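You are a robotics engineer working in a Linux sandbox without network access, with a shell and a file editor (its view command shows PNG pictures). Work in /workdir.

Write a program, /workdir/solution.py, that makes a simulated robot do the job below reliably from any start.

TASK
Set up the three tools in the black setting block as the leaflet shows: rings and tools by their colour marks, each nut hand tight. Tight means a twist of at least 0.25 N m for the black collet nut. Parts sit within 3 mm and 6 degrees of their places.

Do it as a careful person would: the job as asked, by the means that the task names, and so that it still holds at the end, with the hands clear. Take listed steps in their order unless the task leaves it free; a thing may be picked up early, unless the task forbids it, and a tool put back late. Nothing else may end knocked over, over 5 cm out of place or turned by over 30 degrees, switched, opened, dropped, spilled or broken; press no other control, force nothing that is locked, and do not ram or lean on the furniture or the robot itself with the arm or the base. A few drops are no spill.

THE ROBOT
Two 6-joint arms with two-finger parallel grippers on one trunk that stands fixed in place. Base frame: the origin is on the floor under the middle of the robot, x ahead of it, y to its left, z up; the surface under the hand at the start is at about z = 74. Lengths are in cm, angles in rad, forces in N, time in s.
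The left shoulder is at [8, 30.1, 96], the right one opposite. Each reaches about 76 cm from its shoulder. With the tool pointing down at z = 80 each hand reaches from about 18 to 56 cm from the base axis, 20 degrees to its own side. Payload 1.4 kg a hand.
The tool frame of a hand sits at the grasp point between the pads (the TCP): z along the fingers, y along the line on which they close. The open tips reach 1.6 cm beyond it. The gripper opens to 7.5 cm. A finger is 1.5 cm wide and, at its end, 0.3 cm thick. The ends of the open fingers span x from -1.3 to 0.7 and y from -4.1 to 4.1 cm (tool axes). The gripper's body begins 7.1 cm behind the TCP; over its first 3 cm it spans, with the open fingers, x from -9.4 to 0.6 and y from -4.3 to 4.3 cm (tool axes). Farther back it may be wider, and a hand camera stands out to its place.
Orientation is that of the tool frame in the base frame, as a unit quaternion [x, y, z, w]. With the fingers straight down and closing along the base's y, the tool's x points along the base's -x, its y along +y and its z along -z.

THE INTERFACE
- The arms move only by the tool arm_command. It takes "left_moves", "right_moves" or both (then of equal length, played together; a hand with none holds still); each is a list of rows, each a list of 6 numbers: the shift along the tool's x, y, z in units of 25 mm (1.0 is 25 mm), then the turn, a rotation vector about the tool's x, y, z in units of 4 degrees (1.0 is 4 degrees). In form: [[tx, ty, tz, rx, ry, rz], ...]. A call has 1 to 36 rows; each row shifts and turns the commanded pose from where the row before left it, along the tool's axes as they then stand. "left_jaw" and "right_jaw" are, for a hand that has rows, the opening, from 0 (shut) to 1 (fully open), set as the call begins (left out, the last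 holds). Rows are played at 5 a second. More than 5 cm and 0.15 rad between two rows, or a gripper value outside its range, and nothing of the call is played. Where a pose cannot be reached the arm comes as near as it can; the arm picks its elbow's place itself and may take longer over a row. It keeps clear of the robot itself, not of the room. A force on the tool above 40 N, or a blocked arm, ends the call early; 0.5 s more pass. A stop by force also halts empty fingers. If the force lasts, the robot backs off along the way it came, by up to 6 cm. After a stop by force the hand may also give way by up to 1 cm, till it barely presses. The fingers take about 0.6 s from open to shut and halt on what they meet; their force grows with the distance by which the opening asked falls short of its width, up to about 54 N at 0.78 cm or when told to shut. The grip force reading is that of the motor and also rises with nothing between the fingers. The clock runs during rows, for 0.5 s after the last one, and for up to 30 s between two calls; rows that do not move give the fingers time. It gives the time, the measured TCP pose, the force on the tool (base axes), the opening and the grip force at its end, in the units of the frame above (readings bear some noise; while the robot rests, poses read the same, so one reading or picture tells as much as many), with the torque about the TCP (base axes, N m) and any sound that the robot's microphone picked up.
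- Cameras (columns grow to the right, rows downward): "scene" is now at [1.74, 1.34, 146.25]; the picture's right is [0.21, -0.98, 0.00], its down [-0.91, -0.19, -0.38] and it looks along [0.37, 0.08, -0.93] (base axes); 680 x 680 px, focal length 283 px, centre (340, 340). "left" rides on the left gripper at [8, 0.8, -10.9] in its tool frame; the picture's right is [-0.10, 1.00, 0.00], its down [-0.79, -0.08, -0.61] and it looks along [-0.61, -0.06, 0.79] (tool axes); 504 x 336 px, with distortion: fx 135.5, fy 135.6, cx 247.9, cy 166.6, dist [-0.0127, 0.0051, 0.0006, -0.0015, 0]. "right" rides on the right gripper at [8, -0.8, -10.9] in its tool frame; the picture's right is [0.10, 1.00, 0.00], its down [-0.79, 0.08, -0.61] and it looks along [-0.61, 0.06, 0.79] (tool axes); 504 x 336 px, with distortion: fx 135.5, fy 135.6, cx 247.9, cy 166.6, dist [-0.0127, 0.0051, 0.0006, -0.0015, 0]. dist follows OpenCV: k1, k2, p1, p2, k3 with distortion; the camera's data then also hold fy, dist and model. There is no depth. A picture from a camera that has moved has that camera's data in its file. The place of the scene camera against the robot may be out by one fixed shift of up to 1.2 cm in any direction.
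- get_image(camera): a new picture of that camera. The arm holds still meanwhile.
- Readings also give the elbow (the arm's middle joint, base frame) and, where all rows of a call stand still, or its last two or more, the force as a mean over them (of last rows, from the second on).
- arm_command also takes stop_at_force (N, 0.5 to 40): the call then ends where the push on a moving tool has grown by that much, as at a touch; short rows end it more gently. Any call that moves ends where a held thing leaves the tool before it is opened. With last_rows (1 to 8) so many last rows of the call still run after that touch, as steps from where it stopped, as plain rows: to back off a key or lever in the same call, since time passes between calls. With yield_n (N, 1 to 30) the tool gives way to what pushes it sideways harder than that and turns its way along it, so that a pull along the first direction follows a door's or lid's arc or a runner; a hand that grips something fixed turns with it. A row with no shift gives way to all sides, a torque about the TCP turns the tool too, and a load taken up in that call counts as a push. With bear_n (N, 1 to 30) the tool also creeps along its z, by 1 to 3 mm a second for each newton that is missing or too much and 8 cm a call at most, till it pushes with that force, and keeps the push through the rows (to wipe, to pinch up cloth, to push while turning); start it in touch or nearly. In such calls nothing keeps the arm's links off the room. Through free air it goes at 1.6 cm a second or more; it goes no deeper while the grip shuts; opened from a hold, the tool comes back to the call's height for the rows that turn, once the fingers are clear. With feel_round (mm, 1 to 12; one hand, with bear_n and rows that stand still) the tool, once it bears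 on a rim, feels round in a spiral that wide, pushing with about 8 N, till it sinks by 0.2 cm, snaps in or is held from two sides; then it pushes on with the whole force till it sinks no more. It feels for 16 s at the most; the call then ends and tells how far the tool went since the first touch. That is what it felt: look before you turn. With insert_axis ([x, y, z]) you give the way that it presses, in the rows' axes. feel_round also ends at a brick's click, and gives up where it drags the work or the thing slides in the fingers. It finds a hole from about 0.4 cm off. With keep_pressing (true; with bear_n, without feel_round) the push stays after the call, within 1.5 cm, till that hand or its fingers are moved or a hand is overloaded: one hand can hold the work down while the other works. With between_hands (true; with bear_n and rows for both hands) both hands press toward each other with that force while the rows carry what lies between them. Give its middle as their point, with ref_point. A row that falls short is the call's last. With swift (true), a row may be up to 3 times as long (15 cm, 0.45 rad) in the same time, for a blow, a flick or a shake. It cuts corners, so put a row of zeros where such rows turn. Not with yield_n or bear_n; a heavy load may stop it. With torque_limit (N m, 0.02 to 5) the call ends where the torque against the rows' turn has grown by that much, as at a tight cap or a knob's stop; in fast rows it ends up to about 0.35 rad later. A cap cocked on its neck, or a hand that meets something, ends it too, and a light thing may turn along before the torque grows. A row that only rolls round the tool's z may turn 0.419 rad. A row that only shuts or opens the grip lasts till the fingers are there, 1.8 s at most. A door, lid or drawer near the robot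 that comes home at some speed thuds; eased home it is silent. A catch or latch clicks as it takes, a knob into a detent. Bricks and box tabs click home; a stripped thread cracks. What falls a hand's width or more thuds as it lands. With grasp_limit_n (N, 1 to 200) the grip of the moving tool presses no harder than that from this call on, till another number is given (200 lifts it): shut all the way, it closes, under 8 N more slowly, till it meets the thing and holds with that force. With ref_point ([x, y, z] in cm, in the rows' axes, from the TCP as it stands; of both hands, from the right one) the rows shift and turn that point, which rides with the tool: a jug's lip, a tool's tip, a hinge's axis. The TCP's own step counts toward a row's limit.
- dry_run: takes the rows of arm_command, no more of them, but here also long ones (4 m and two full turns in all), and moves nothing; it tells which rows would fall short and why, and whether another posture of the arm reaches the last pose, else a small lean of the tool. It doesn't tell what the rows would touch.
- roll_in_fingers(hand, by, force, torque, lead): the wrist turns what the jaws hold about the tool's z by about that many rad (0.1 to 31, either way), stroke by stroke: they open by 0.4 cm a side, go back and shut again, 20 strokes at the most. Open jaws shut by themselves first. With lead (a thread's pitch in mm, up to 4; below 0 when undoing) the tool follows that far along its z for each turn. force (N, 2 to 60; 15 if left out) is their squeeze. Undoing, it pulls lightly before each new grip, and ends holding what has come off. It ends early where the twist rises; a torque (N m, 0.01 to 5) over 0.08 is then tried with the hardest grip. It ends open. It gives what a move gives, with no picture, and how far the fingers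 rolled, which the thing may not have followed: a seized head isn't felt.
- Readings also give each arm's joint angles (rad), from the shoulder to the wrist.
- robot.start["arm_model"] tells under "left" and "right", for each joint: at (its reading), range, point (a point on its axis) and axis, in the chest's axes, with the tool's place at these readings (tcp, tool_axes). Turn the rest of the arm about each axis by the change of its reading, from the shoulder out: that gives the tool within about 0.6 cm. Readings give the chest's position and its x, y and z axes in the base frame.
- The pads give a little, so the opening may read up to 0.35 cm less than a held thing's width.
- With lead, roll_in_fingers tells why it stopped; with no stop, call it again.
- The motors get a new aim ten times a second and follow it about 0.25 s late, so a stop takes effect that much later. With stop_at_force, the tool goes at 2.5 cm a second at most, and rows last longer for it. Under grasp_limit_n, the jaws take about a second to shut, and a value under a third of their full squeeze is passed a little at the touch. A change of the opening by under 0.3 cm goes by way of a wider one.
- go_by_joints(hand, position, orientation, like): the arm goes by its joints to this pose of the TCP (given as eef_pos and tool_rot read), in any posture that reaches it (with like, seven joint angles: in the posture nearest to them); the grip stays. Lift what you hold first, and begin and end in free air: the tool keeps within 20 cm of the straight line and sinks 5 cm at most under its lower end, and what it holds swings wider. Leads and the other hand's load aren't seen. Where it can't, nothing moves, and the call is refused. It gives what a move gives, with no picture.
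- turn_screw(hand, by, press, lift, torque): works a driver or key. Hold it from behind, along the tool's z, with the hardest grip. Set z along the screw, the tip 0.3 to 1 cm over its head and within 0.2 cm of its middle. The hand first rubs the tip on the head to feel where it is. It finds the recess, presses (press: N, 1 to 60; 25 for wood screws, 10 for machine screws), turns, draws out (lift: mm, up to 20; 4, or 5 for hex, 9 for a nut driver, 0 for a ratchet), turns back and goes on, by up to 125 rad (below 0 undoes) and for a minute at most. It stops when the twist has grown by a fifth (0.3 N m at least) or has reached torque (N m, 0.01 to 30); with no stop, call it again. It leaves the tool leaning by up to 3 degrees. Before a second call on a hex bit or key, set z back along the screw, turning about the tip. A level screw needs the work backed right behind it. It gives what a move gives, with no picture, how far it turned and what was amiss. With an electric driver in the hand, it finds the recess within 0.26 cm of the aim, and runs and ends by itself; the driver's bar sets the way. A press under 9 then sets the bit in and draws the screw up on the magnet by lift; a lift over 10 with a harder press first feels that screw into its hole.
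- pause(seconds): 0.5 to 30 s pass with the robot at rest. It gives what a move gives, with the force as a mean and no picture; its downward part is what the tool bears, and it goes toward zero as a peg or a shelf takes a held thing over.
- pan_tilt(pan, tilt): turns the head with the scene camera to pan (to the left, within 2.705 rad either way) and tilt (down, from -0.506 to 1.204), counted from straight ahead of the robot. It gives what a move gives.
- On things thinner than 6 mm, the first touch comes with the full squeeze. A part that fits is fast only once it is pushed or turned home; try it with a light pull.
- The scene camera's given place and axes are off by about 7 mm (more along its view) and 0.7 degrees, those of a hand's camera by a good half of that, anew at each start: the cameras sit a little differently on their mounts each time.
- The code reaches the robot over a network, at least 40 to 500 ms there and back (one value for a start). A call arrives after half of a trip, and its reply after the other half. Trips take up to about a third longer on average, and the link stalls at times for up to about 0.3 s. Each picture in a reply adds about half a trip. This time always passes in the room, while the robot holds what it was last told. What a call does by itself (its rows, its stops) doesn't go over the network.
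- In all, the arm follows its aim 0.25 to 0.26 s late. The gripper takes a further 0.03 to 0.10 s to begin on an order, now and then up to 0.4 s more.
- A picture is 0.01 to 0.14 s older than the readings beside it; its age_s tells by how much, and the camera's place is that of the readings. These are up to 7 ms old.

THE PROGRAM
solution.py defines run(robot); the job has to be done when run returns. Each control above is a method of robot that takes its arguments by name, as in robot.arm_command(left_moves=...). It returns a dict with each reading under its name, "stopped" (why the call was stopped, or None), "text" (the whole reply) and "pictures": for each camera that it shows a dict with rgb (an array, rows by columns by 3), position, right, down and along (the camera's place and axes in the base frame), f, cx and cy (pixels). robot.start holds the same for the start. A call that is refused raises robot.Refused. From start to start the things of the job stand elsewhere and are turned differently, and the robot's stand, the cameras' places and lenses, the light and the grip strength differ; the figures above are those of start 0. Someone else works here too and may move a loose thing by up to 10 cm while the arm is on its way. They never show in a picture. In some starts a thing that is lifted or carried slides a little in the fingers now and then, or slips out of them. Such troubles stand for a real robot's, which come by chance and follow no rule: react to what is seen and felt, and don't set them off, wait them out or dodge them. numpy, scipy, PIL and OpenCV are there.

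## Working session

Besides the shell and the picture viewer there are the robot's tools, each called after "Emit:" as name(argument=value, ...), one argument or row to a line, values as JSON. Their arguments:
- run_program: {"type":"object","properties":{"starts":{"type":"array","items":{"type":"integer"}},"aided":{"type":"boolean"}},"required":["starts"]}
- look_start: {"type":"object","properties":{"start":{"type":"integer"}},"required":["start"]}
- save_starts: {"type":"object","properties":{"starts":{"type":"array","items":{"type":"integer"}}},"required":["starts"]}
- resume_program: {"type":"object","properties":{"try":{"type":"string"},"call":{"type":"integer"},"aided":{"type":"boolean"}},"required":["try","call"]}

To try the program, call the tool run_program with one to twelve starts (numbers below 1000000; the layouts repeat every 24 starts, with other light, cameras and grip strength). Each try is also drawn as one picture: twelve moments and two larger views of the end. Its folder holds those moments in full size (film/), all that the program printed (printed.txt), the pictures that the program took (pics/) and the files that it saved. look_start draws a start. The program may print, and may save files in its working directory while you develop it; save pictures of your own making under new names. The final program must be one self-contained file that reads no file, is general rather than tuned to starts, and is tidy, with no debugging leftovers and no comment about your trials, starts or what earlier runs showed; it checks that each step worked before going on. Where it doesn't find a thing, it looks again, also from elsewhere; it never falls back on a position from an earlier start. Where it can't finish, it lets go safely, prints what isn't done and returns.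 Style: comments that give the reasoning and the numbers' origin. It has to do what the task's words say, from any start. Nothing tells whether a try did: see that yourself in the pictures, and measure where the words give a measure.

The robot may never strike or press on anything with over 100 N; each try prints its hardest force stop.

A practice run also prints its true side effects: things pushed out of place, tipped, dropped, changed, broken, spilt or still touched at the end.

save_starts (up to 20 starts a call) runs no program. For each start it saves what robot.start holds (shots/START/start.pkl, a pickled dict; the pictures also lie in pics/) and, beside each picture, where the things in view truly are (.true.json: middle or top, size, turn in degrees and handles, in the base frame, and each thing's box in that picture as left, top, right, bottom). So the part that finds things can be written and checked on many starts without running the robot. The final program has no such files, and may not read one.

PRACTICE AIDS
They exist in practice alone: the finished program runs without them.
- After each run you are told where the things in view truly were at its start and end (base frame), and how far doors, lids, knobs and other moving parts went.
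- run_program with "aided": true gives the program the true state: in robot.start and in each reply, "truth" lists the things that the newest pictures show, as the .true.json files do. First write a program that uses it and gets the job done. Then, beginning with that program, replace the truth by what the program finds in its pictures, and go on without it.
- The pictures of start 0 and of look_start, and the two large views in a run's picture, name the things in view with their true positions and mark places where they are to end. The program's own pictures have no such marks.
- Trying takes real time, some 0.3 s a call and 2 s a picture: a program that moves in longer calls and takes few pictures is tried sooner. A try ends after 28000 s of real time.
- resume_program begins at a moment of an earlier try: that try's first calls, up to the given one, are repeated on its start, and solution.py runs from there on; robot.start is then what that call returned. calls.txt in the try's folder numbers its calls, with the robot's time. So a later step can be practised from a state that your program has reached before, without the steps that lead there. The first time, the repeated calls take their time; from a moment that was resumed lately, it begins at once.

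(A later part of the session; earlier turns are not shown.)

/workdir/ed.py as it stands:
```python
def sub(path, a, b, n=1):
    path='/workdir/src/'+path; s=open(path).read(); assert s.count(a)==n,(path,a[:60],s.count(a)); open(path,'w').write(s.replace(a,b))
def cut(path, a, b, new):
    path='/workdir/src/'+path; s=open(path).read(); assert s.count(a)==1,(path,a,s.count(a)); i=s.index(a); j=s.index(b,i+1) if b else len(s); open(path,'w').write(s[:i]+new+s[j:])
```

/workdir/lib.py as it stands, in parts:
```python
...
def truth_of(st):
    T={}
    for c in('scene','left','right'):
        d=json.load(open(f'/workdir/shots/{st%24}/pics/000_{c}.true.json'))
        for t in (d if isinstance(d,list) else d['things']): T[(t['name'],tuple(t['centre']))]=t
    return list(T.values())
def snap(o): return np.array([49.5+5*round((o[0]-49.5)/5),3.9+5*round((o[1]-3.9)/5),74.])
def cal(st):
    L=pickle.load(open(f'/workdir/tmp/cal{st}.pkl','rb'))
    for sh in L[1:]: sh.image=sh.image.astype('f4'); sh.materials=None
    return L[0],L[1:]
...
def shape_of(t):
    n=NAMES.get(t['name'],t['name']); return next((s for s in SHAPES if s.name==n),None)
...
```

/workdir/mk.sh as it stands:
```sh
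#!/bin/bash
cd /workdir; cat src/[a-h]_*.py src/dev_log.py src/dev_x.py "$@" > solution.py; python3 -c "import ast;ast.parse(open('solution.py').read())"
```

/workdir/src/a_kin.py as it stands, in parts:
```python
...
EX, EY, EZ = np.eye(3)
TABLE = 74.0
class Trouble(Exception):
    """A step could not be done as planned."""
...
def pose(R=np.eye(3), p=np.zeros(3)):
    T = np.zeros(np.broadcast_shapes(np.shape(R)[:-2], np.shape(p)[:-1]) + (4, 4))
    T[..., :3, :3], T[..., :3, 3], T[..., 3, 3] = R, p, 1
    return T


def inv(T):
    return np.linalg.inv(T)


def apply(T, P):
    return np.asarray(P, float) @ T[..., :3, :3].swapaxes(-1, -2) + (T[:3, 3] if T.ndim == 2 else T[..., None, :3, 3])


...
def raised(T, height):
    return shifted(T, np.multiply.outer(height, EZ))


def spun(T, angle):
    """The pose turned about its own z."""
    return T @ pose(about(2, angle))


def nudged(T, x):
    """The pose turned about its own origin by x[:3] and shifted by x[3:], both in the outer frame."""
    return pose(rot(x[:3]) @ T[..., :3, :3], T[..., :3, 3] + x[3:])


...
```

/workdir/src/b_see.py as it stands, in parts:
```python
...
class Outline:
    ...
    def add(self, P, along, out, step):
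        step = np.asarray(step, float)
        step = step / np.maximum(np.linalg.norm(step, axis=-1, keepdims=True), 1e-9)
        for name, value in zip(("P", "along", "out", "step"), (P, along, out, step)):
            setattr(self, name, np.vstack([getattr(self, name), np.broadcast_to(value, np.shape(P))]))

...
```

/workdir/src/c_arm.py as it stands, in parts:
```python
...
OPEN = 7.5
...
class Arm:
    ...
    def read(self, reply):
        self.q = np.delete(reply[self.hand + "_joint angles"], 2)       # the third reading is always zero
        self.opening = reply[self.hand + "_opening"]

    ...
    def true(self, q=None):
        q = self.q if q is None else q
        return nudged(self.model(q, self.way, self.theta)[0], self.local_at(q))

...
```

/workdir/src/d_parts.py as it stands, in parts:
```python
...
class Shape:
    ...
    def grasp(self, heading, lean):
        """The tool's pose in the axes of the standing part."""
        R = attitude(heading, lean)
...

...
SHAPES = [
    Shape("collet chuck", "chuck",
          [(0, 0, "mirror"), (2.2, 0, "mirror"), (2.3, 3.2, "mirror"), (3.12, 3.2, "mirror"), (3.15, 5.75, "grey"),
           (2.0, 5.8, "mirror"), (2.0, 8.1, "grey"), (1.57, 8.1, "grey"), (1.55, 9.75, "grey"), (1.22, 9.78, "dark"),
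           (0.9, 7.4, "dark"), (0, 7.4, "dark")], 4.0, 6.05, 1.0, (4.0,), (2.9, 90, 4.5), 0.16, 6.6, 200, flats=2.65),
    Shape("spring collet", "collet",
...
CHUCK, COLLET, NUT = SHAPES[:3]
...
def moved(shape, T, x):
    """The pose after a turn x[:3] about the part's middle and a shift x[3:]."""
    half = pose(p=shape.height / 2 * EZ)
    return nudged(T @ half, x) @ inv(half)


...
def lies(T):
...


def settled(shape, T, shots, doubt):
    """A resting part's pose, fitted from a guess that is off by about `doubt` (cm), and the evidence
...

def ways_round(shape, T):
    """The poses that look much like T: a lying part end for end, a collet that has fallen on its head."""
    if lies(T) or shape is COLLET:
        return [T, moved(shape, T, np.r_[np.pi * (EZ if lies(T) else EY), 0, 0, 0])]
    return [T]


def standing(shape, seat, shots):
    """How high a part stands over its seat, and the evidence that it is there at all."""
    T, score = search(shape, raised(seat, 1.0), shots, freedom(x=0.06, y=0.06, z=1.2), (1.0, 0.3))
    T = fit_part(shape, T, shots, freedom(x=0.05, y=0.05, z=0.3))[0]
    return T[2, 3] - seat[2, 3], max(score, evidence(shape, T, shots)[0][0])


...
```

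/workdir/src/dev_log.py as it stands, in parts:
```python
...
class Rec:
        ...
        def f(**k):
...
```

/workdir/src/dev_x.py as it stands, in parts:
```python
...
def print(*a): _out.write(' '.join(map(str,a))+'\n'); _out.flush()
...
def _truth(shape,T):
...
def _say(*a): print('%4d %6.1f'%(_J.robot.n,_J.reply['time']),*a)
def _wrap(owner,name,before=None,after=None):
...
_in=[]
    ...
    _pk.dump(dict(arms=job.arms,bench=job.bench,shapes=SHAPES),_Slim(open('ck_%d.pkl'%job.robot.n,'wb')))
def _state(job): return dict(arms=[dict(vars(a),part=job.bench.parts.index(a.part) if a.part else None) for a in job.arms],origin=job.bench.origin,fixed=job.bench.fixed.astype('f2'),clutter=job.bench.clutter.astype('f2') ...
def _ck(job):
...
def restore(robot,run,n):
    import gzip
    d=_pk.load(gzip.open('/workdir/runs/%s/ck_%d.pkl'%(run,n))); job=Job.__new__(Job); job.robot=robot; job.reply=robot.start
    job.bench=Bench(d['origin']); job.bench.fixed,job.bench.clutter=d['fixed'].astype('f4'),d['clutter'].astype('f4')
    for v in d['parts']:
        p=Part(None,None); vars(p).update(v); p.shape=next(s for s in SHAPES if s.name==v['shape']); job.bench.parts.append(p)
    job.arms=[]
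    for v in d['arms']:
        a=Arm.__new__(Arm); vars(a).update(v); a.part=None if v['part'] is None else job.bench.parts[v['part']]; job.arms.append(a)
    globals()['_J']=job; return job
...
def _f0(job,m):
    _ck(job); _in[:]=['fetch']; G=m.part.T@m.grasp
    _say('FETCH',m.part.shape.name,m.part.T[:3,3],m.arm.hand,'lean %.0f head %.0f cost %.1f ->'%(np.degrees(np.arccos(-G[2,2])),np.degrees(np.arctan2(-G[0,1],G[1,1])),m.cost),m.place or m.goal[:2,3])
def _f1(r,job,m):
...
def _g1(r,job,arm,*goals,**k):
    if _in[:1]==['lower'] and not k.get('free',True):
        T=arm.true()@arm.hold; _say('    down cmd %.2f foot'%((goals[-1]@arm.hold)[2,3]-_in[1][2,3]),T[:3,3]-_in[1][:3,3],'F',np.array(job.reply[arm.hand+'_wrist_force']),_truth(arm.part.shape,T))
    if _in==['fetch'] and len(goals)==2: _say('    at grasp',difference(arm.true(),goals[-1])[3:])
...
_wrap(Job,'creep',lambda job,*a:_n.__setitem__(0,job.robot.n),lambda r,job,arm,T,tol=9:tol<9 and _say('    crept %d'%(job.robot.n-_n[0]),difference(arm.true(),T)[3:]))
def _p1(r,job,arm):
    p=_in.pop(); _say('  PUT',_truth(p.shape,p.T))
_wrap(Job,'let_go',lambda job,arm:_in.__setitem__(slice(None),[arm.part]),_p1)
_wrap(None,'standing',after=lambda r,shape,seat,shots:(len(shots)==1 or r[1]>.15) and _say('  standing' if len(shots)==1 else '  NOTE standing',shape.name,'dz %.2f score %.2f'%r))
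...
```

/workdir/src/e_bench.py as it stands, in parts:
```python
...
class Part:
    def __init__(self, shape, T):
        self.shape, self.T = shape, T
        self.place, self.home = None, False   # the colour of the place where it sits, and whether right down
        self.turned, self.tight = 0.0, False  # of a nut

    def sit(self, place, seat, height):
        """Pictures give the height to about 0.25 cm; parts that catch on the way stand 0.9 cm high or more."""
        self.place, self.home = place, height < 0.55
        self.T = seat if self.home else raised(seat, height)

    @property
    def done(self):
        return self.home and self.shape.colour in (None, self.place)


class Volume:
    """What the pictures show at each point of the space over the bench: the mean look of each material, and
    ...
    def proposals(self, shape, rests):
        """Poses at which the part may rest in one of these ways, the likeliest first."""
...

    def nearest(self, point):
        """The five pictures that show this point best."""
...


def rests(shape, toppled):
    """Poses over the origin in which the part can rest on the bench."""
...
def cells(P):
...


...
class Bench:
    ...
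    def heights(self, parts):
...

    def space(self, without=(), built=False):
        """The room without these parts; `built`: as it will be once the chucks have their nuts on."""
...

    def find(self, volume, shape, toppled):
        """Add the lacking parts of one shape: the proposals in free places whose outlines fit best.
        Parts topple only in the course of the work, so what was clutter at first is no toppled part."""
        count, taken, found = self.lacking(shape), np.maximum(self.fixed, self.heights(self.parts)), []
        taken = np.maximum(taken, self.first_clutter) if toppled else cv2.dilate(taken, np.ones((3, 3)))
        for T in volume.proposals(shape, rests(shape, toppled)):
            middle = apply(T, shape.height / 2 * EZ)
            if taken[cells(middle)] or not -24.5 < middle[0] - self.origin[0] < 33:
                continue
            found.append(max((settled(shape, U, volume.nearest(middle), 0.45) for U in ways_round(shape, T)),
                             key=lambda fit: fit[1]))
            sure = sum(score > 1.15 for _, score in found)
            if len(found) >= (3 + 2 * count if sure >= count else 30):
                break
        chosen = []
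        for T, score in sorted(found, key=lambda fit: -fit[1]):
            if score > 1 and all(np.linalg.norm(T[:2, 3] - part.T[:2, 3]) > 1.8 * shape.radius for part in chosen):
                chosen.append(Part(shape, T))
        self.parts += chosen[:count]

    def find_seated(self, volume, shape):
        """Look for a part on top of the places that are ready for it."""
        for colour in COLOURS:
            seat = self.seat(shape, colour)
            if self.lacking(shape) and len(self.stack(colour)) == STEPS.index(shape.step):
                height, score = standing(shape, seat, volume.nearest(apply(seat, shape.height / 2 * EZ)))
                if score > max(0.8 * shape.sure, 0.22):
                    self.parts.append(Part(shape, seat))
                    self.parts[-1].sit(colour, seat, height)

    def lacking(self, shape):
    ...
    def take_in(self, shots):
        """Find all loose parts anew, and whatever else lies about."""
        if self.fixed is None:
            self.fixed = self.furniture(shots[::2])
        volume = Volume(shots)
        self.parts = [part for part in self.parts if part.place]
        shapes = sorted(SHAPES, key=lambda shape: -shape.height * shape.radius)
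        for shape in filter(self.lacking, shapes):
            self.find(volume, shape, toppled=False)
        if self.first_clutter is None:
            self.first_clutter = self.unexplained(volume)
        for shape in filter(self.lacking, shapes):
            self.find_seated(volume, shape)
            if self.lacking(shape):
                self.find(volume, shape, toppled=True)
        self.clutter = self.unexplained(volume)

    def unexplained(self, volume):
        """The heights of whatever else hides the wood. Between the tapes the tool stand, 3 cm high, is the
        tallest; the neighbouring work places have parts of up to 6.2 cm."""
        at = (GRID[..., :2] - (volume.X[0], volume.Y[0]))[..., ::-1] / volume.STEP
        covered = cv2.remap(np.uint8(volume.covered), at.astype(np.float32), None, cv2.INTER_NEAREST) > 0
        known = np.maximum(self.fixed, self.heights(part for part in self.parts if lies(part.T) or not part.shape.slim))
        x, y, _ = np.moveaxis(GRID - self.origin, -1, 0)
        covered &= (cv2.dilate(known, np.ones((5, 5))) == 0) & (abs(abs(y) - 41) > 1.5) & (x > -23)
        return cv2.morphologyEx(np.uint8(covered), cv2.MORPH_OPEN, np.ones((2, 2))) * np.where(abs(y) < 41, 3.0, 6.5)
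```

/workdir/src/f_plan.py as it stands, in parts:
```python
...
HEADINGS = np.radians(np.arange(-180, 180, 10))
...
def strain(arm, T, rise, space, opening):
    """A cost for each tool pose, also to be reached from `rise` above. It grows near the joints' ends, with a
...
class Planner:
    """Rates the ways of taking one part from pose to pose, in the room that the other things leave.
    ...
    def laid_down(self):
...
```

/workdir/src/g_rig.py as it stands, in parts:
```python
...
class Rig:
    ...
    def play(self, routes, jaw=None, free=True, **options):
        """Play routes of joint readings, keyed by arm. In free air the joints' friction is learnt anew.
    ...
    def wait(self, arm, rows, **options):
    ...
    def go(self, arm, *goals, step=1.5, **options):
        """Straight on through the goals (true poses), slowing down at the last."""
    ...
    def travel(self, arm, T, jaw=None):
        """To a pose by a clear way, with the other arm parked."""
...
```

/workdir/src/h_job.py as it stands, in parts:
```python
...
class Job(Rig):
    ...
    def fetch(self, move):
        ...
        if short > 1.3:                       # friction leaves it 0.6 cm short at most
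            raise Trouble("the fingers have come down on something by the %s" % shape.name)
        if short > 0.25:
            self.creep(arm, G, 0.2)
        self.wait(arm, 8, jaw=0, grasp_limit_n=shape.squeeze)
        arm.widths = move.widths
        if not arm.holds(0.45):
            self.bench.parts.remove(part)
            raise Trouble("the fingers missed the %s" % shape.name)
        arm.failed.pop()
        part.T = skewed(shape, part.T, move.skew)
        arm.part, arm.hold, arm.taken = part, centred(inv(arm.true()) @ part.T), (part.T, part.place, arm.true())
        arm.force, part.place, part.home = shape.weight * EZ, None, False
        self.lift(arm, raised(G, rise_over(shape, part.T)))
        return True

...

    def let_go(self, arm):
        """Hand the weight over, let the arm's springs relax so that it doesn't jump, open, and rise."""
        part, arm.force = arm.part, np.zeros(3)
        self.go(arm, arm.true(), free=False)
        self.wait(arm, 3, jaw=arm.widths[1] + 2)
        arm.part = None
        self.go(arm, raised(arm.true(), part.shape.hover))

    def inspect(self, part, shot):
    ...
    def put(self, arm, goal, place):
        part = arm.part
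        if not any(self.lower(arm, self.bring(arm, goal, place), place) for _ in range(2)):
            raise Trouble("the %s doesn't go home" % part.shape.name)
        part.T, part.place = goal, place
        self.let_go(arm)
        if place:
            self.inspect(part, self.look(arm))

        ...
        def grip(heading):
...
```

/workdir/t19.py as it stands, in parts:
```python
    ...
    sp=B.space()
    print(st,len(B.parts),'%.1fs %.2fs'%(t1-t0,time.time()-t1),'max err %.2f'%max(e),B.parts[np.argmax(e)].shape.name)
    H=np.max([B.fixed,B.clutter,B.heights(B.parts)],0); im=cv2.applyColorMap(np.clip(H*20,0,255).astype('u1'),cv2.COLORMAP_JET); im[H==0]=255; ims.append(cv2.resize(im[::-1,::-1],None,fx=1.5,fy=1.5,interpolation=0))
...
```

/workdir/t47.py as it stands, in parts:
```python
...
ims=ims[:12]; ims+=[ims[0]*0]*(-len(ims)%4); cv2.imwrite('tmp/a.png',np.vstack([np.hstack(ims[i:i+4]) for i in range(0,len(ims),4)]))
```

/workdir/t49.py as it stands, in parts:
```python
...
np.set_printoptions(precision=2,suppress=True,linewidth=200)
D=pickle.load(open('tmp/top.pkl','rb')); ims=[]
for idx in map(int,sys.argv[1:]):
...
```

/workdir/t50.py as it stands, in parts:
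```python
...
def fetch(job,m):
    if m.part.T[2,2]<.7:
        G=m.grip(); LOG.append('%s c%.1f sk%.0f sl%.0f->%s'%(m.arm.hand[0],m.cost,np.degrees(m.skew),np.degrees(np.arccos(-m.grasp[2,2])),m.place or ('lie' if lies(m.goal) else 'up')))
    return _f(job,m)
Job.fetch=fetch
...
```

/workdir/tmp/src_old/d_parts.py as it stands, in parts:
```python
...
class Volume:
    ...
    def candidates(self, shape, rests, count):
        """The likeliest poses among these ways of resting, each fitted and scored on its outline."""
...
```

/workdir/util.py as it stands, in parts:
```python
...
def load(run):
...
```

```bash
cd /workdir && ls tmp/cal* | tr '\n' ' '; cat > t51.py <<'E'
"""take_in on calibrated surveys: cal N.. | top N.."""
import sys,time
exec(open('lib.py').read())
np.set_printoptions(precision=2,suppress=True,linewidth=200)
def report(tag,B,tr,off):
    bad=[]; E=[]; tr=[t for t in tr if shape_of(t) and t['centre'][2]>70]; used=set()
    for p in B.parts:
        m=apply(p.T,p.shape.height/2*EZ)+off; L=[(np.linalg.norm(t['centre']-m),i) for i,t in enumerate(tr) if shape_of(t) is p.shape]; d,i=min(L,default=(99,0)); t=tr[i]
        tilt=np.degrees(np.arccos(p.T[2,2]))
        if d>.8 or abs(tilt-t['tilt'])>15: bad.append('%s at %s tilt %.0f off %.1f'%(p.shape.name,m[:2],tilt,d))
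        else: E.append(d); used.add(i)
    bad+=['missed %s tilt %d'%(t['name'],t['tilt']) for i,t in enumerate(tr) if i not in used]
    print(tag,len(B.parts),'max err %.2f'%max(E),bad,flush=True)
if sys.argv[1]=='cal':
    for st in map(int,sys.argv[2:]):
        o,S=cal(st); B=Bench(o); t0=time.time(); B.take_in(S); report('%d %.0fs'%(st,time.time()-t0),B,truth_of(st),snap(o)-o)
else:
    D=pickle.load(open('tmp/top.pkl','rb')); ims=[]
    import gzip
    for idx in map(int,sys.argv[2:]):
        run,S,tr,origin,fixed,off=D[idx]
        for s in S: s.image=s.image.astype('f4'); s.materials=None; s.softened={}
        ck=pickle.load(gzip.open(sorted(glob.glob('runs/%s/ck_*.pkl'%run),key=lambda f:int(f.split('_')[-1][:-4]))[0]))
        B=Bench(origin); B.fixed=fixed.astype('f4'); B.first_clutter=ck['clutter'].astype('f4'); t0=time.time(); B.take_in(S); report('%d %.0fs'%(idx,time.time()-t0),B,tr,off)
        h=B.heights(B.parts); im=np.dstack([B.fixed>0,h>0,B.clutter>0])[20:200,30:400].astype('u1')*200; ims.append(im[::-1,::-1])
        for s in S: s.materials=None; s.image=None
    cv2.imwrite('tmp/c%s.png'%sys.argv[2],cv2.resize(np.vstack([np.hstack(ims[i:i+2]) for i in range(0,len(ims)-1,2)]),None,fx=1.8,fy=1.8,interpolation=0))
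E
export OMP_NUM_THREADS=1; (python3 t51.py cal $(seq 24 35) > tmp/o1 2>&1 & python3 t51.py top 0 2 4 6 8 7 1 3 5 > tmp/o2 2>&1; wait); cat tmp/o1 tmp/o2 | cut -c1-330
```

```text
tmp/cal24.pkl tmp/cal25.pkl tmp/cal26.pkl tmp/cal27.pkl tmp/cal28.pkl tmp/cal29.pkl tmp/cal30.pkl tmp/cal31.pkl tmp/cal32.pkl tmp/cal33.pkl tmp/cal34.pkl tmp/cal35.pkl 24 7s 15 max err 0.17 ['spring collet at [ 36.82 -23.18] tilt 180 off 0.1', 'missed spring collet tilt 0']
25 7s 15 max err 0.11 ['spring collet at [29.41 14.61] tilt 180 off 0.0', 'missed spring collet tilt 0']
26 7s 15 max err 0.17 ['spring collet at [ 36.17 -45.54] tilt 180 off 0.0', 'spring collet at [ 37.55 -51.72] tilt 180 off 0.1', 'missed spring collet tilt 0', 'missed spring collet tilt 0']
27 7s 15 max err 0.15 ['spring collet at [ 40.95 -35.35] tilt 180 off 0.1', 'spring collet at [ 56.29 -34.  ] tilt 180 off 0.1', 'missed spring collet tilt 0', 'missed spring collet tilt 0']
28 7s 15 max err 0.18 ['spring collet at [ 42.18 -32.37] tilt 180 off 0.1', 'missed spring collet tilt 0']
29 8s 15 max err 0.14 ['spring collet at [ 54.04 -28.87] tilt 180 off 0.1', 'spring collet at [ 43.59 -36.57] tilt 180 off 0.1', 'missed spring collet tilt 0', 'missed spring collet tilt 0']
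30 7s 15 max err 0.19 ['spring collet at [40.41 11.96] tilt 180 off 0.2', 'spring collet at [ 30.75 -16.73] tilt 180 off 0.1', 'missed spring collet tilt 0', 'missed spring collet tilt 0']
31 7s 15 max err 0.15 []
32 7s 15 max err 0.18 ['spring collet at [ 40.44 -39.66] tilt 180 off 0.1', 'spring collet at [ 50.79 -36.76] tilt 180 off 0.1', 'spring collet at [ 51.74 -43.96] tilt 180 off 0.2', 'missed spring collet tilt 0', 'missed spring collet tilt 0', 'missed spring collet tilt 0']
33 7s 15 max err 0.11 ['spring collet at [ 37.21 -48.11] tilt 180 off 0.1', 'spring collet at [45.28 36.26] tilt 180 off 62.1', 'missed spring collet tilt 0', 'missed spring collet tilt 0']
34 6s 15 max err 0.18 ['spring collet at [ 43.69 -41.34] tilt 180 off 0.1', 'spring collet at [ 42.24 -16.73] tilt 180 off 0.2', 'missed spring collet tilt 0', 'missed spring collet tilt 0']
35 7s 15 max err 0.12 []
0 7s 15 max err 0.17 ['collet chuck at [ 35.31 -57.48] tilt 0 off 59.8', 'edge finder at [ 27.96 -33.47] tilt 0 off 34.8', 'spring collet at [ 37.58 -51.68] tilt 180 off 0.1', 'spring collet at [40.41 40.95] tilt 180 off 84.7', 'missed spring collet tilt 0', 'missed bare collet chuck tilt 90', 'missed spring collet tilt 82', 'mi
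2 14s 15 max err 0.38 ['spring collet at [ 42.19 -32.3 ] tilt 180 off 0.0', 'spring collet at [ 37.01 -40.32] tilt 180 off 9.6', 'collet chuck at [33.4  70.12] tilt 90 off 41.4', 'missed spring collet tilt 0', 'missed spring collet tilt 82']
4 19s 15 max err 0.22 ['spring collet at [ 30.98 -16.68] tilt 180 off 0.2', 'spring collet at [45.31 63.67] tilt 180 off 52.5', 'collet chuck at [39.21 64.02] tilt 90 off 26.3', 'edge finder at [47.4 67.6] tilt 87 off 80.0', 'missed spring collet tilt 0', 'missed spring collet tilt 82', 'missed edge finder tilt 108']
6 13s 15 max err 0.32 ['collet chuck at [ 39.42 -61.33] tilt 0 off 47.7', 'spring collet at [45.5  36.29] tilt 180 off 59.5', 'spring collet at [54.35 62.14] tilt 180 off 86.1', 'twist drill at [ 47.45 -52.63] tilt 90 off 22.8', 'missed bare collet chuck tilt 90', 'missed twist drill tilt 90', 'missed spring collet tilt 82', 'mi
8 6s 15 max err 0.12 []
7 13s 15 max err 0.34 ['twist drill at [ 30.47 -51.96] tilt 0 off 39.5', 'spring collet at [ 43.1 -65.1] tilt 0 off 21.4', 'spring collet at [ 45.33 -69.72] tilt 180 off 26.5', 'missed twist drill tilt 90', 'missed spring collet tilt 82', 'missed spring collet tilt 82']
1 7s 15 max err 0.13 ['collet chuck at [ 35.59 -55.95] tilt 0 off 58.3', 'spring collet at [40.82 40.59] tilt 180 off 84.3', 'spring collet at [ 36.99 -58.95] tilt 180 off 7.3', 'missed spring collet tilt 82', 'missed bare collet chuck tilt 90', 'missed spring collet tilt 82']
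3 8s 15 max err 0.33 ['spring collet at [ 46.92 -39.82] tilt 180 off 8.9', 'collet chuck at [33.51 71.43] tilt 90 off 42.6', 'missed spring collet tilt 82']
5 15s 14 max err 0.21 ['twist drill at [30.36 50.57] tilt 0 off 77.9', 'spring collet at [ 30.81 -16.71] tilt 180 off 0.0', 'edge finder at [47.05 67.22] tilt 87 off 79.7', 'missed twist drill tilt 90', 'missed spring collet tilt 0', 'missed edge finder tilt 108']
```

```bash
cd /workdir && python3 - <<'E'
from ed import *
cut('d_parts.py','def ways_round(','def standing(','')
sub('e_bench.py','''            found.append(max((settled(shape, U, volume.nearest(middle), 0.45) for U in ways_round(shape, T)),
                             key=lambda fit: fit[1]))
''','''            ways_round = [T, moved(shape, T, np.r_[np.pi * EZ, 0, 0, 0])] if toppled else [T]
            found.append(max((settled(shape, U, volume.nearest(middle), 0.45) for U in ways_round), key=lambda fit: fit[1]))
''')
E
cat > t52.py <<'E'
import sys,time,gzip
exec(open('lib.py').read())
np.set_printoptions(precision=0,suppress=True,linewidth=200)
D=pickle.load(open('tmp/top.pkl','rb')); out=[]
for idx in map(int,sys.argv[1:]):
    run,S,tr,origin,fixed,off=D[idx]
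    for s in S: s.image=s.image.astype('f4'); s.materials=None; s.softened={}
    ck=pickle.load(gzip.open(sorted(glob.glob('runs/%s/ck_*.pkl'%run),key=lambda f:int(f.split('_')[-1][:-4]))[0])); fc=ck['clutter'].astype('f4')
    V=Volume(S); fixed=fixed.astype('f4')
    for shape in SHAPES:
        for top in (False,True):
            n=0
            for T in V.proposals(shape,rests(shape,top)):
                m=apply(T,shape.height/2*EZ)
                if fixed[cells(m)] or not -24.5<m[0]-origin[0]<33: continue
                U,sc=max((settled(shape,U,V.nearest(m),.45) for U in ([T,moved(shape,T,np.r_[np.pi*EZ,0,0,0])] if top else [T])),key=lambda f:f[1]); m=apply(U,shape.height/2*EZ)
                d,t=min(((np.linalg.norm((t['centre']-off-m)[:2]),t) for t in tr if shape_of(t)),key=lambda a:a[0])
                kind='true' if d<1.5 and shape_of(t) is shape and (30<t['tilt']<150)==top else ('on '+t['name'].split()[-1]+str(t['tilt']) if d<4 else 'other')
                out.append((idx,shape.name,top,n,sc,kind,m-origin,fc[cells(m)],cv2.dilate(fc,np.ones((7,7)))[cells(m)])); n+=1
                if n>=(8 if not shape.colour else 4): break
    for s in S: s.materials=None; s.image=None
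pickle.dump(out,open('tmp/cand%s.pkl'%sys.argv[1],'wb'))
E
export OMP_NUM_THREADS=1; (python3 t52.py 0 1 2 3 8 & python3 t52.py 4 5 6 7; wait); python3 - <<'E'
import pickle,numpy as np,collections
exec(open('lib.py').read())
O=pickle.load(open('tmp/cand0.pkl','rb'))+pickle.load(open('tmp/cand4.pkl','rb'))
for name in dict.fromkeys(o[1] for o in O):
  for top in (0,1):
    L=[o for o in O if o[1]==name and o[2]==top]; T=sorted(o[4] for o in L if o[5]=='true')
    F=sorted([o for o in L if o[5]!='true' and o[4]>1 and not(o[8] and abs(o[6][1])>41)],key=lambda o:-o[4])
    print(name,'LIE' if top else 'up','true %.1f/%.1f'%(T[0],np.median(T)) if T else '',['%.1f %s'%(o[4],o[5] if o[5]!='other' else 'y%.0f'%o[6][1]) for o in F[:6]])
print('max dy',max(abs(t['centre'][1]-pickle.load(open('tmp/bench%d.pkl'%k,'rb'))[0][1]) for k in range(24) for t in truth_of(k) if shape_of(t)))
E
```

```text
collet chuck up true 1.7/3.1 ['1.1 y-45']
collet chuck LIE true 1.2/1.4 ['1.2 y63', '1.0 y61', '1.0 y50']
spring collet up true 1.4/1.7 []
spring collet LIE true 1.4/1.6 ['1.2 y56', '1.2 y42', '1.1 y41', '1.0 y38', '1.0 on collet0']
collet nut up true 1.5/2.1 []
collet nut LIE  ['1.8 on nut0', '1.7 on nut0', '1.6 on nut0', '1.5 on nut0', '1.4 on nut0', '1.3 on nut0']
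twist drill up true 1.9/2.3 ['1.6 y-41', '1.6 y40', '1.4 y38', '1.1 y-38']
twist drill LIE true 1.6/1.7 ['1.2 on collet82', '1.1 on collet82', '1.1 y41', '1.1 y40', '1.1 on chuck0', '1.1 y-37']
countersink up true 2.0/2.4 []
countersink LIE true 1.6/1.6 ['1.3 on finder87', '1.0 on nut0']
edge finder up true 1.9/2.5 ['1.0 on nut0']
edge finder LIE true 1.1/1.8 ['1.0 y71', '1.0 y71']
red ring up true 2.2/2.3 []
red ring LIE  ['1.3 on ring0', '1.2 on ring0', '1.2 on ring0', '1.2 on ring0', '1.1 on ring0', '1.1 on ring0']
yellow ring up true 1.9/2.0 []
yellow ring LIE  ['1.9 y41', '1.7 y-41', '1.6 y41', '1.6 y-41', '1.6 y41', '1.6 y41']
green ring up true 2.3/2.5 []
green ring LIE  ['1.2 on ring0', '1.2 on ring0', '1.2 on ring0', '1.1 on ring0', '1.0 on ring0', '1.0 on ring0']
max dy 44.2
```

```bash
cd /workdir && python3 - <<'E'
from ed import *
p='e_bench.py'
cut(p,'    def find(self, volume','    def find_seated(','''    def candidates(self, volume, shape, toppled):
        """The proposals in free places at which a part's outline fits, each with a rating. Parts rate 1.4 or
        more; the tapes and what lies beyond them give the best false fits, and are rated down."""
        taken, found = np.maximum(self.fixed, self.heights(self.parts)), []
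        taken = taken if toppled else cv2.dilate(taken, np.ones((3, 3)))
        if self.first_clutter is not None:    # the neighbours' things, and the stand, which may hold tools
            taken += cv2.dilate(np.uint8(self.first_clutter > 3), np.ones((7, 7))) + toppled * self.first_clutter
        for T in volume.proposals(shape, rests(shape, toppled)):
            middle = apply(T, shape.height / 2 * EZ)
            if taken[cells(middle)] or not -24.5 < middle[0] - self.origin[0] < 33:
                continue
            ways_round = [T, moved(shape, T, np.r_[np.pi * EZ, 0, 0, 0])] if toppled else [T]
            found.append(max((settled(shape, U, volume.nearest(middle), 0.45) for U in ways_round), key=lambda fit: fit[1]))
            enough = sum(score > 1.15 for _, score in found) >= self.lacking(shape)
            if len(found) >= (3 + 2 * self.lacking(shape) if enough else 30):
                break
        return [(score - 0.5 * (abs(T[1, 3] - self.origin[1]) > 37.5) - 0.3 * toppled, T) for T, score in found if score > 1]

    def adopt(self, shape, candidates, least):
        """Take the best of these for the lacking parts of a shape, where no other part is."""
        for rating, T in sorted(candidates, key=lambda candidate: -candidate[0]):
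            new = Part(shape, T)
            if rating > least and self.lacking(shape) and not any(
                    np.linalg.norm((new.middle - part.middle)[:2]) < 0.6 * (shape.radius + part.shape.radius) for part in self.parts):
                self.parts.append(new)

''')
cut(p,'''        shapes = sorted(SHAPES''','    def unexplained(','''        first, shapes, standing_ones = self.first_clutter is None, sorted(SHAPES, key=lambda s: -s.height * s.radius), {}
        for shape in filter(self.lacking, shapes):
            standing_ones[shape] = self.candidates(volume, shape, toppled=False)
            self.adopt(shape, standing_ones[shape], 0.0 if first else 1.25)
        for shape in filter(self.lacking, shapes):                      # in the course of the work, parts may topple
            self.find_seated(volume, shape)
            if self.lacking(shape) and not first:
                self.adopt(shape, standing_ones[shape] + self.candidates(volume, shape, toppled=True), 0.0)
        self.clutter = self.unexplained(volume)
        self.first_clutter = self.clutter if first else self.first_clutter

''')
sub(p,'''    @property
    def done(self):''','''    @property
    def middle(self):
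        return apply(self.T, self.shape.height / 2 * EZ)

    @property
    def done(self):''')
p='h_job.py'
sub(p,'''            raise Trouble("the fingers missed the %s" % shape.name)
        arm.failed.pop()
''','''            raise Trouble("the fingers missed the %s" % shape.name)
        arm.failed.pop()
        if shape is COLLET and part.T[2, 2] > 0.7 and not part.place and arm.opening < 2.2:
            part.T = moved(shape, part.T, np.r_[np.pi * EY, 0, 0, 0])   # its head reads 2.3 to 2.4 cm: this is its foot
            self.open_and_rise(arm, shape)
            return False
''')
sub(p,'''        part, arm.force = arm.part, np.zeros(3)
        self.go(arm, arm.true(), free=False)
        self.wait(arm, 3, jaw=arm.widths[1] + 2)
        arm.part = None
        self.go(arm, raised(arm.true(), part.shape.hover))
''','''        arm.force = np.zeros(3)
        self.go(arm, arm.true(), free=False)
        self.wait(arm, 3, jaw=arm.widths[1] + 2)
        arm.part = None
        self.go(arm, raised(arm.true(), shape.hover))
''')
sub(p,'def let_go(self, arm):','def let_go(self, arm, shape):')
sub(p,'self.open_and_rise(arm, shape)','self.let_go(arm, shape)')
sub(p,'self.let_go(arm)','self.let_go(arm, part.shape)',2)
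sub('dev_x.py','''def _p1(r,job,arm):
    p=_in.pop(); _say('  PUT',_truth(p.shape,p.T))
_wrap(Job,'let_go',lambda job,arm:_in.__setitem__(slice(None),[arm.part]),_p1)''','''def _p1(r,job,arm,shape):
    p=_in.pop(); _say('  PUT',_truth(p.shape,p.T)) if p else _say('  NOTE inverted, opening %.2f'%job._op)
_wrap(Job,'let_go',lambda job,arm,shape:(_in.__setitem__(slice(None),[arm.part]),setattr(job,'_op',arm.opening)),_p1)''')
sub('dev_x.py',"clutter=job.bench.clutter.astype('f2'),","clutter=job.bench.clutter.astype('f2'),first=job.bench.first_clutter.astype('f2'),")
sub('dev_x.py',"d['clutter'].astype('f4')\n","d['clutter'].astype('f4'); job.bench.first_clutter=d.get('first',d['clutter']).astype('f4')\n")
sub('dev_x.py',"a=Arm.__new__(Arm); vars(a).update(v);","a=Arm.__new__(Arm); a.failed=[]; vars(a).update(v);")
sub('dev_x.py',"G=m.part.T@m.grasp\n","G=m.grip()\n")
sub('dev_x.py',"m.place or m.goal[:2,3])","m.place or m.goal[:2,3],'' if m.part.T[2,2]>.7 else 'NOTE toppled skew %.0f slant %.0f goal up %.1f'%(np.degrees(m.skew),np.degrees(np.arccos(-m.grasp[2,2])),m.goal[2,2]))")
sub('dev_x.py',"if _in[:1]==['lower'] and not k.get('free',True):","if _in[:1]==['lower'] and k.get('step')==.6:")
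E
./mk.sh; export OMP_NUM_THREADS=1; (python3 t51.py cal $(seq 24 35) > tmp/o1 2>&1 & python3 t51.py top 0 2 4 6 8 7 1 3 5 > tmp/o2 2>&1; wait); cat tmp/o1 | tr '\n' ';' | cut -c1-700; echo; cat tmp/o2 | cut -c1-260
```

```text
24 6s 15 max err 0.17 [];25 6s 15 max err 0.11 [];26 6s 15 max err 0.17 [];27 7s 15 max err 0.15 [];28 7s 15 max err 0.18 [];29 7s 15 max err 0.14 [];30 7s 15 max err 0.19 [];31 6s 15 max err 0.15 [];32 6s 15 max err 0.18 [];33 6s 15 max err 0.13 [];34 6s 15 max err 0.18 [];35 7s 15 max err 0.12 [];

0 11s 15 max err 0.28 []
2 15s 15 max err 0.38 ['spring collet at [ 54.99 -26.73] tilt 0 off 0.1', 'collet chuck at [33.4  70.12] tilt 90 off 41.4', 'missed spring collet tilt 180']
4 22s 15 max err 0.31 ['spring collet at [34.45 12.22] tilt 0 off 0.1', 'collet chuck at [39.21 64.02] tilt 90 off 26.3', 'edge finder at [ 72.91 -14.34] tilt 87 off 6.1', 'twist drill at [64.52 54.11] tilt 90 off 68.9', 'missed spring collet tilt 180', 'misse
6 14s 15 max err 0.35 ['twist drill at [ 47.45 -52.63] tilt 90 off 22.8', 'missed twist drill tilt 90']
8 8s 15 max err 0.12 []
7 13s 15 max err 0.34 ['twist drill at [ 30.47 -51.96] tilt 0 off 39.5', 'missed twist drill tilt 90']
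1 10s 15 max err 0.24 []
3 8s 15 max err 0.33 ['spring collet at [ 55.05 -26.68] tilt 0 off 0.1', 'collet chuck at [33.51 71.43] tilt 90 off 42.6', 'missed spring collet tilt 180']
5 19s 14 max err 0.21 ['edge finder at [ 73.02 -14.33] tilt 87 off 6.2', 'twist drill at [30.36 50.57] tilt 0 off 77.9', 'spring collet at [34.53 12.21] tilt 0 off 0.2', 'missed spring collet tilt 180', 'missed twist drill tilt 90', 'missed edge finder tilt 10
```

View /workdir/tmp/c0.png

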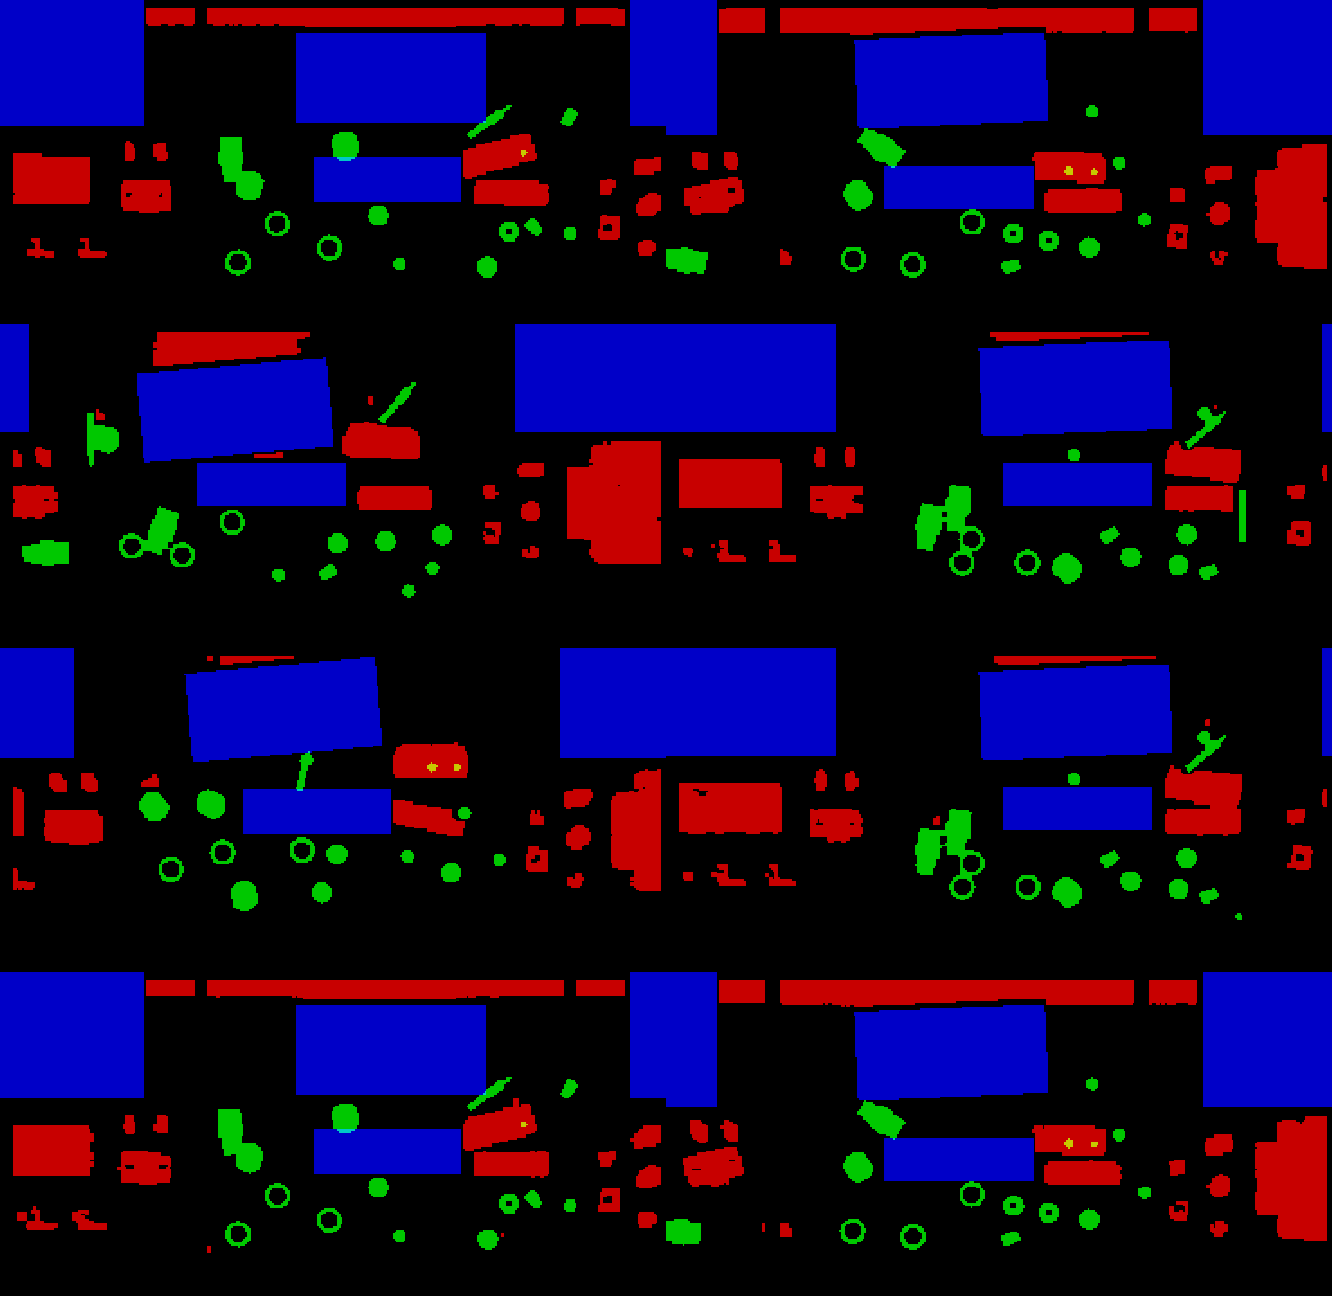

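```bash
cd /workdir && cat > src/exp13.py <<'E'

# development only: tip over the first carried part of these steps
_TIP=['chuck']; _STOP='ring'
_bring=Job.bring
def _b(job,arm,goal,place):
    p=arm.part
    if p.shape.step in _TIP and not lies(arm.taken[0]) and _rng.random()<(.6 if p.shape.step!='chuck' else 1):
        _TIP.remove(p.shape.step); pl=Planner(job.bench,job.arms,p); opts=[]
        for T,_ in pl.laid_down():
            U=nudged(pose(p=T[:3,3]*(1,1,0)+(TABLE+1.2+p.shape.radius*.5)*EZ),np.r_[np.cross(EZ,T[:3,2])*.75,0,0,0])
            Gs=spun(U,HEADINGS)@inv(arm.hold); c=strain(arm,Gs,3,pl.space(None),p.shape.opening)
            if c.min()<2: opts.append(Gs[np.argmin(c)])
        if opts:
            G=opts[_rng.integers(len(opts))]; job.travel(arm,raised(G,3)); job.go(arm,G,free=False)
            arm.part=None; arm.force=np.zeros(3); job.bench.parts.remove(p)
            job.play({arm:[arm.wanted]*4},OPEN,free=False)
            raise Trouble('NOTE injected drop of '+p.shape.name)
    return _bring(job,arm,goal,place)
Job.bring=_b
_do=Job.do
class _Done(Exception): pass
def _d(job,step):
    if step==_STOP: raise _Done
    return _do(job,step)
Job.do=_d
_rng=np.random.default_rng()
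E
./mk.sh src/exp13.py
```

```text
(no output)
```

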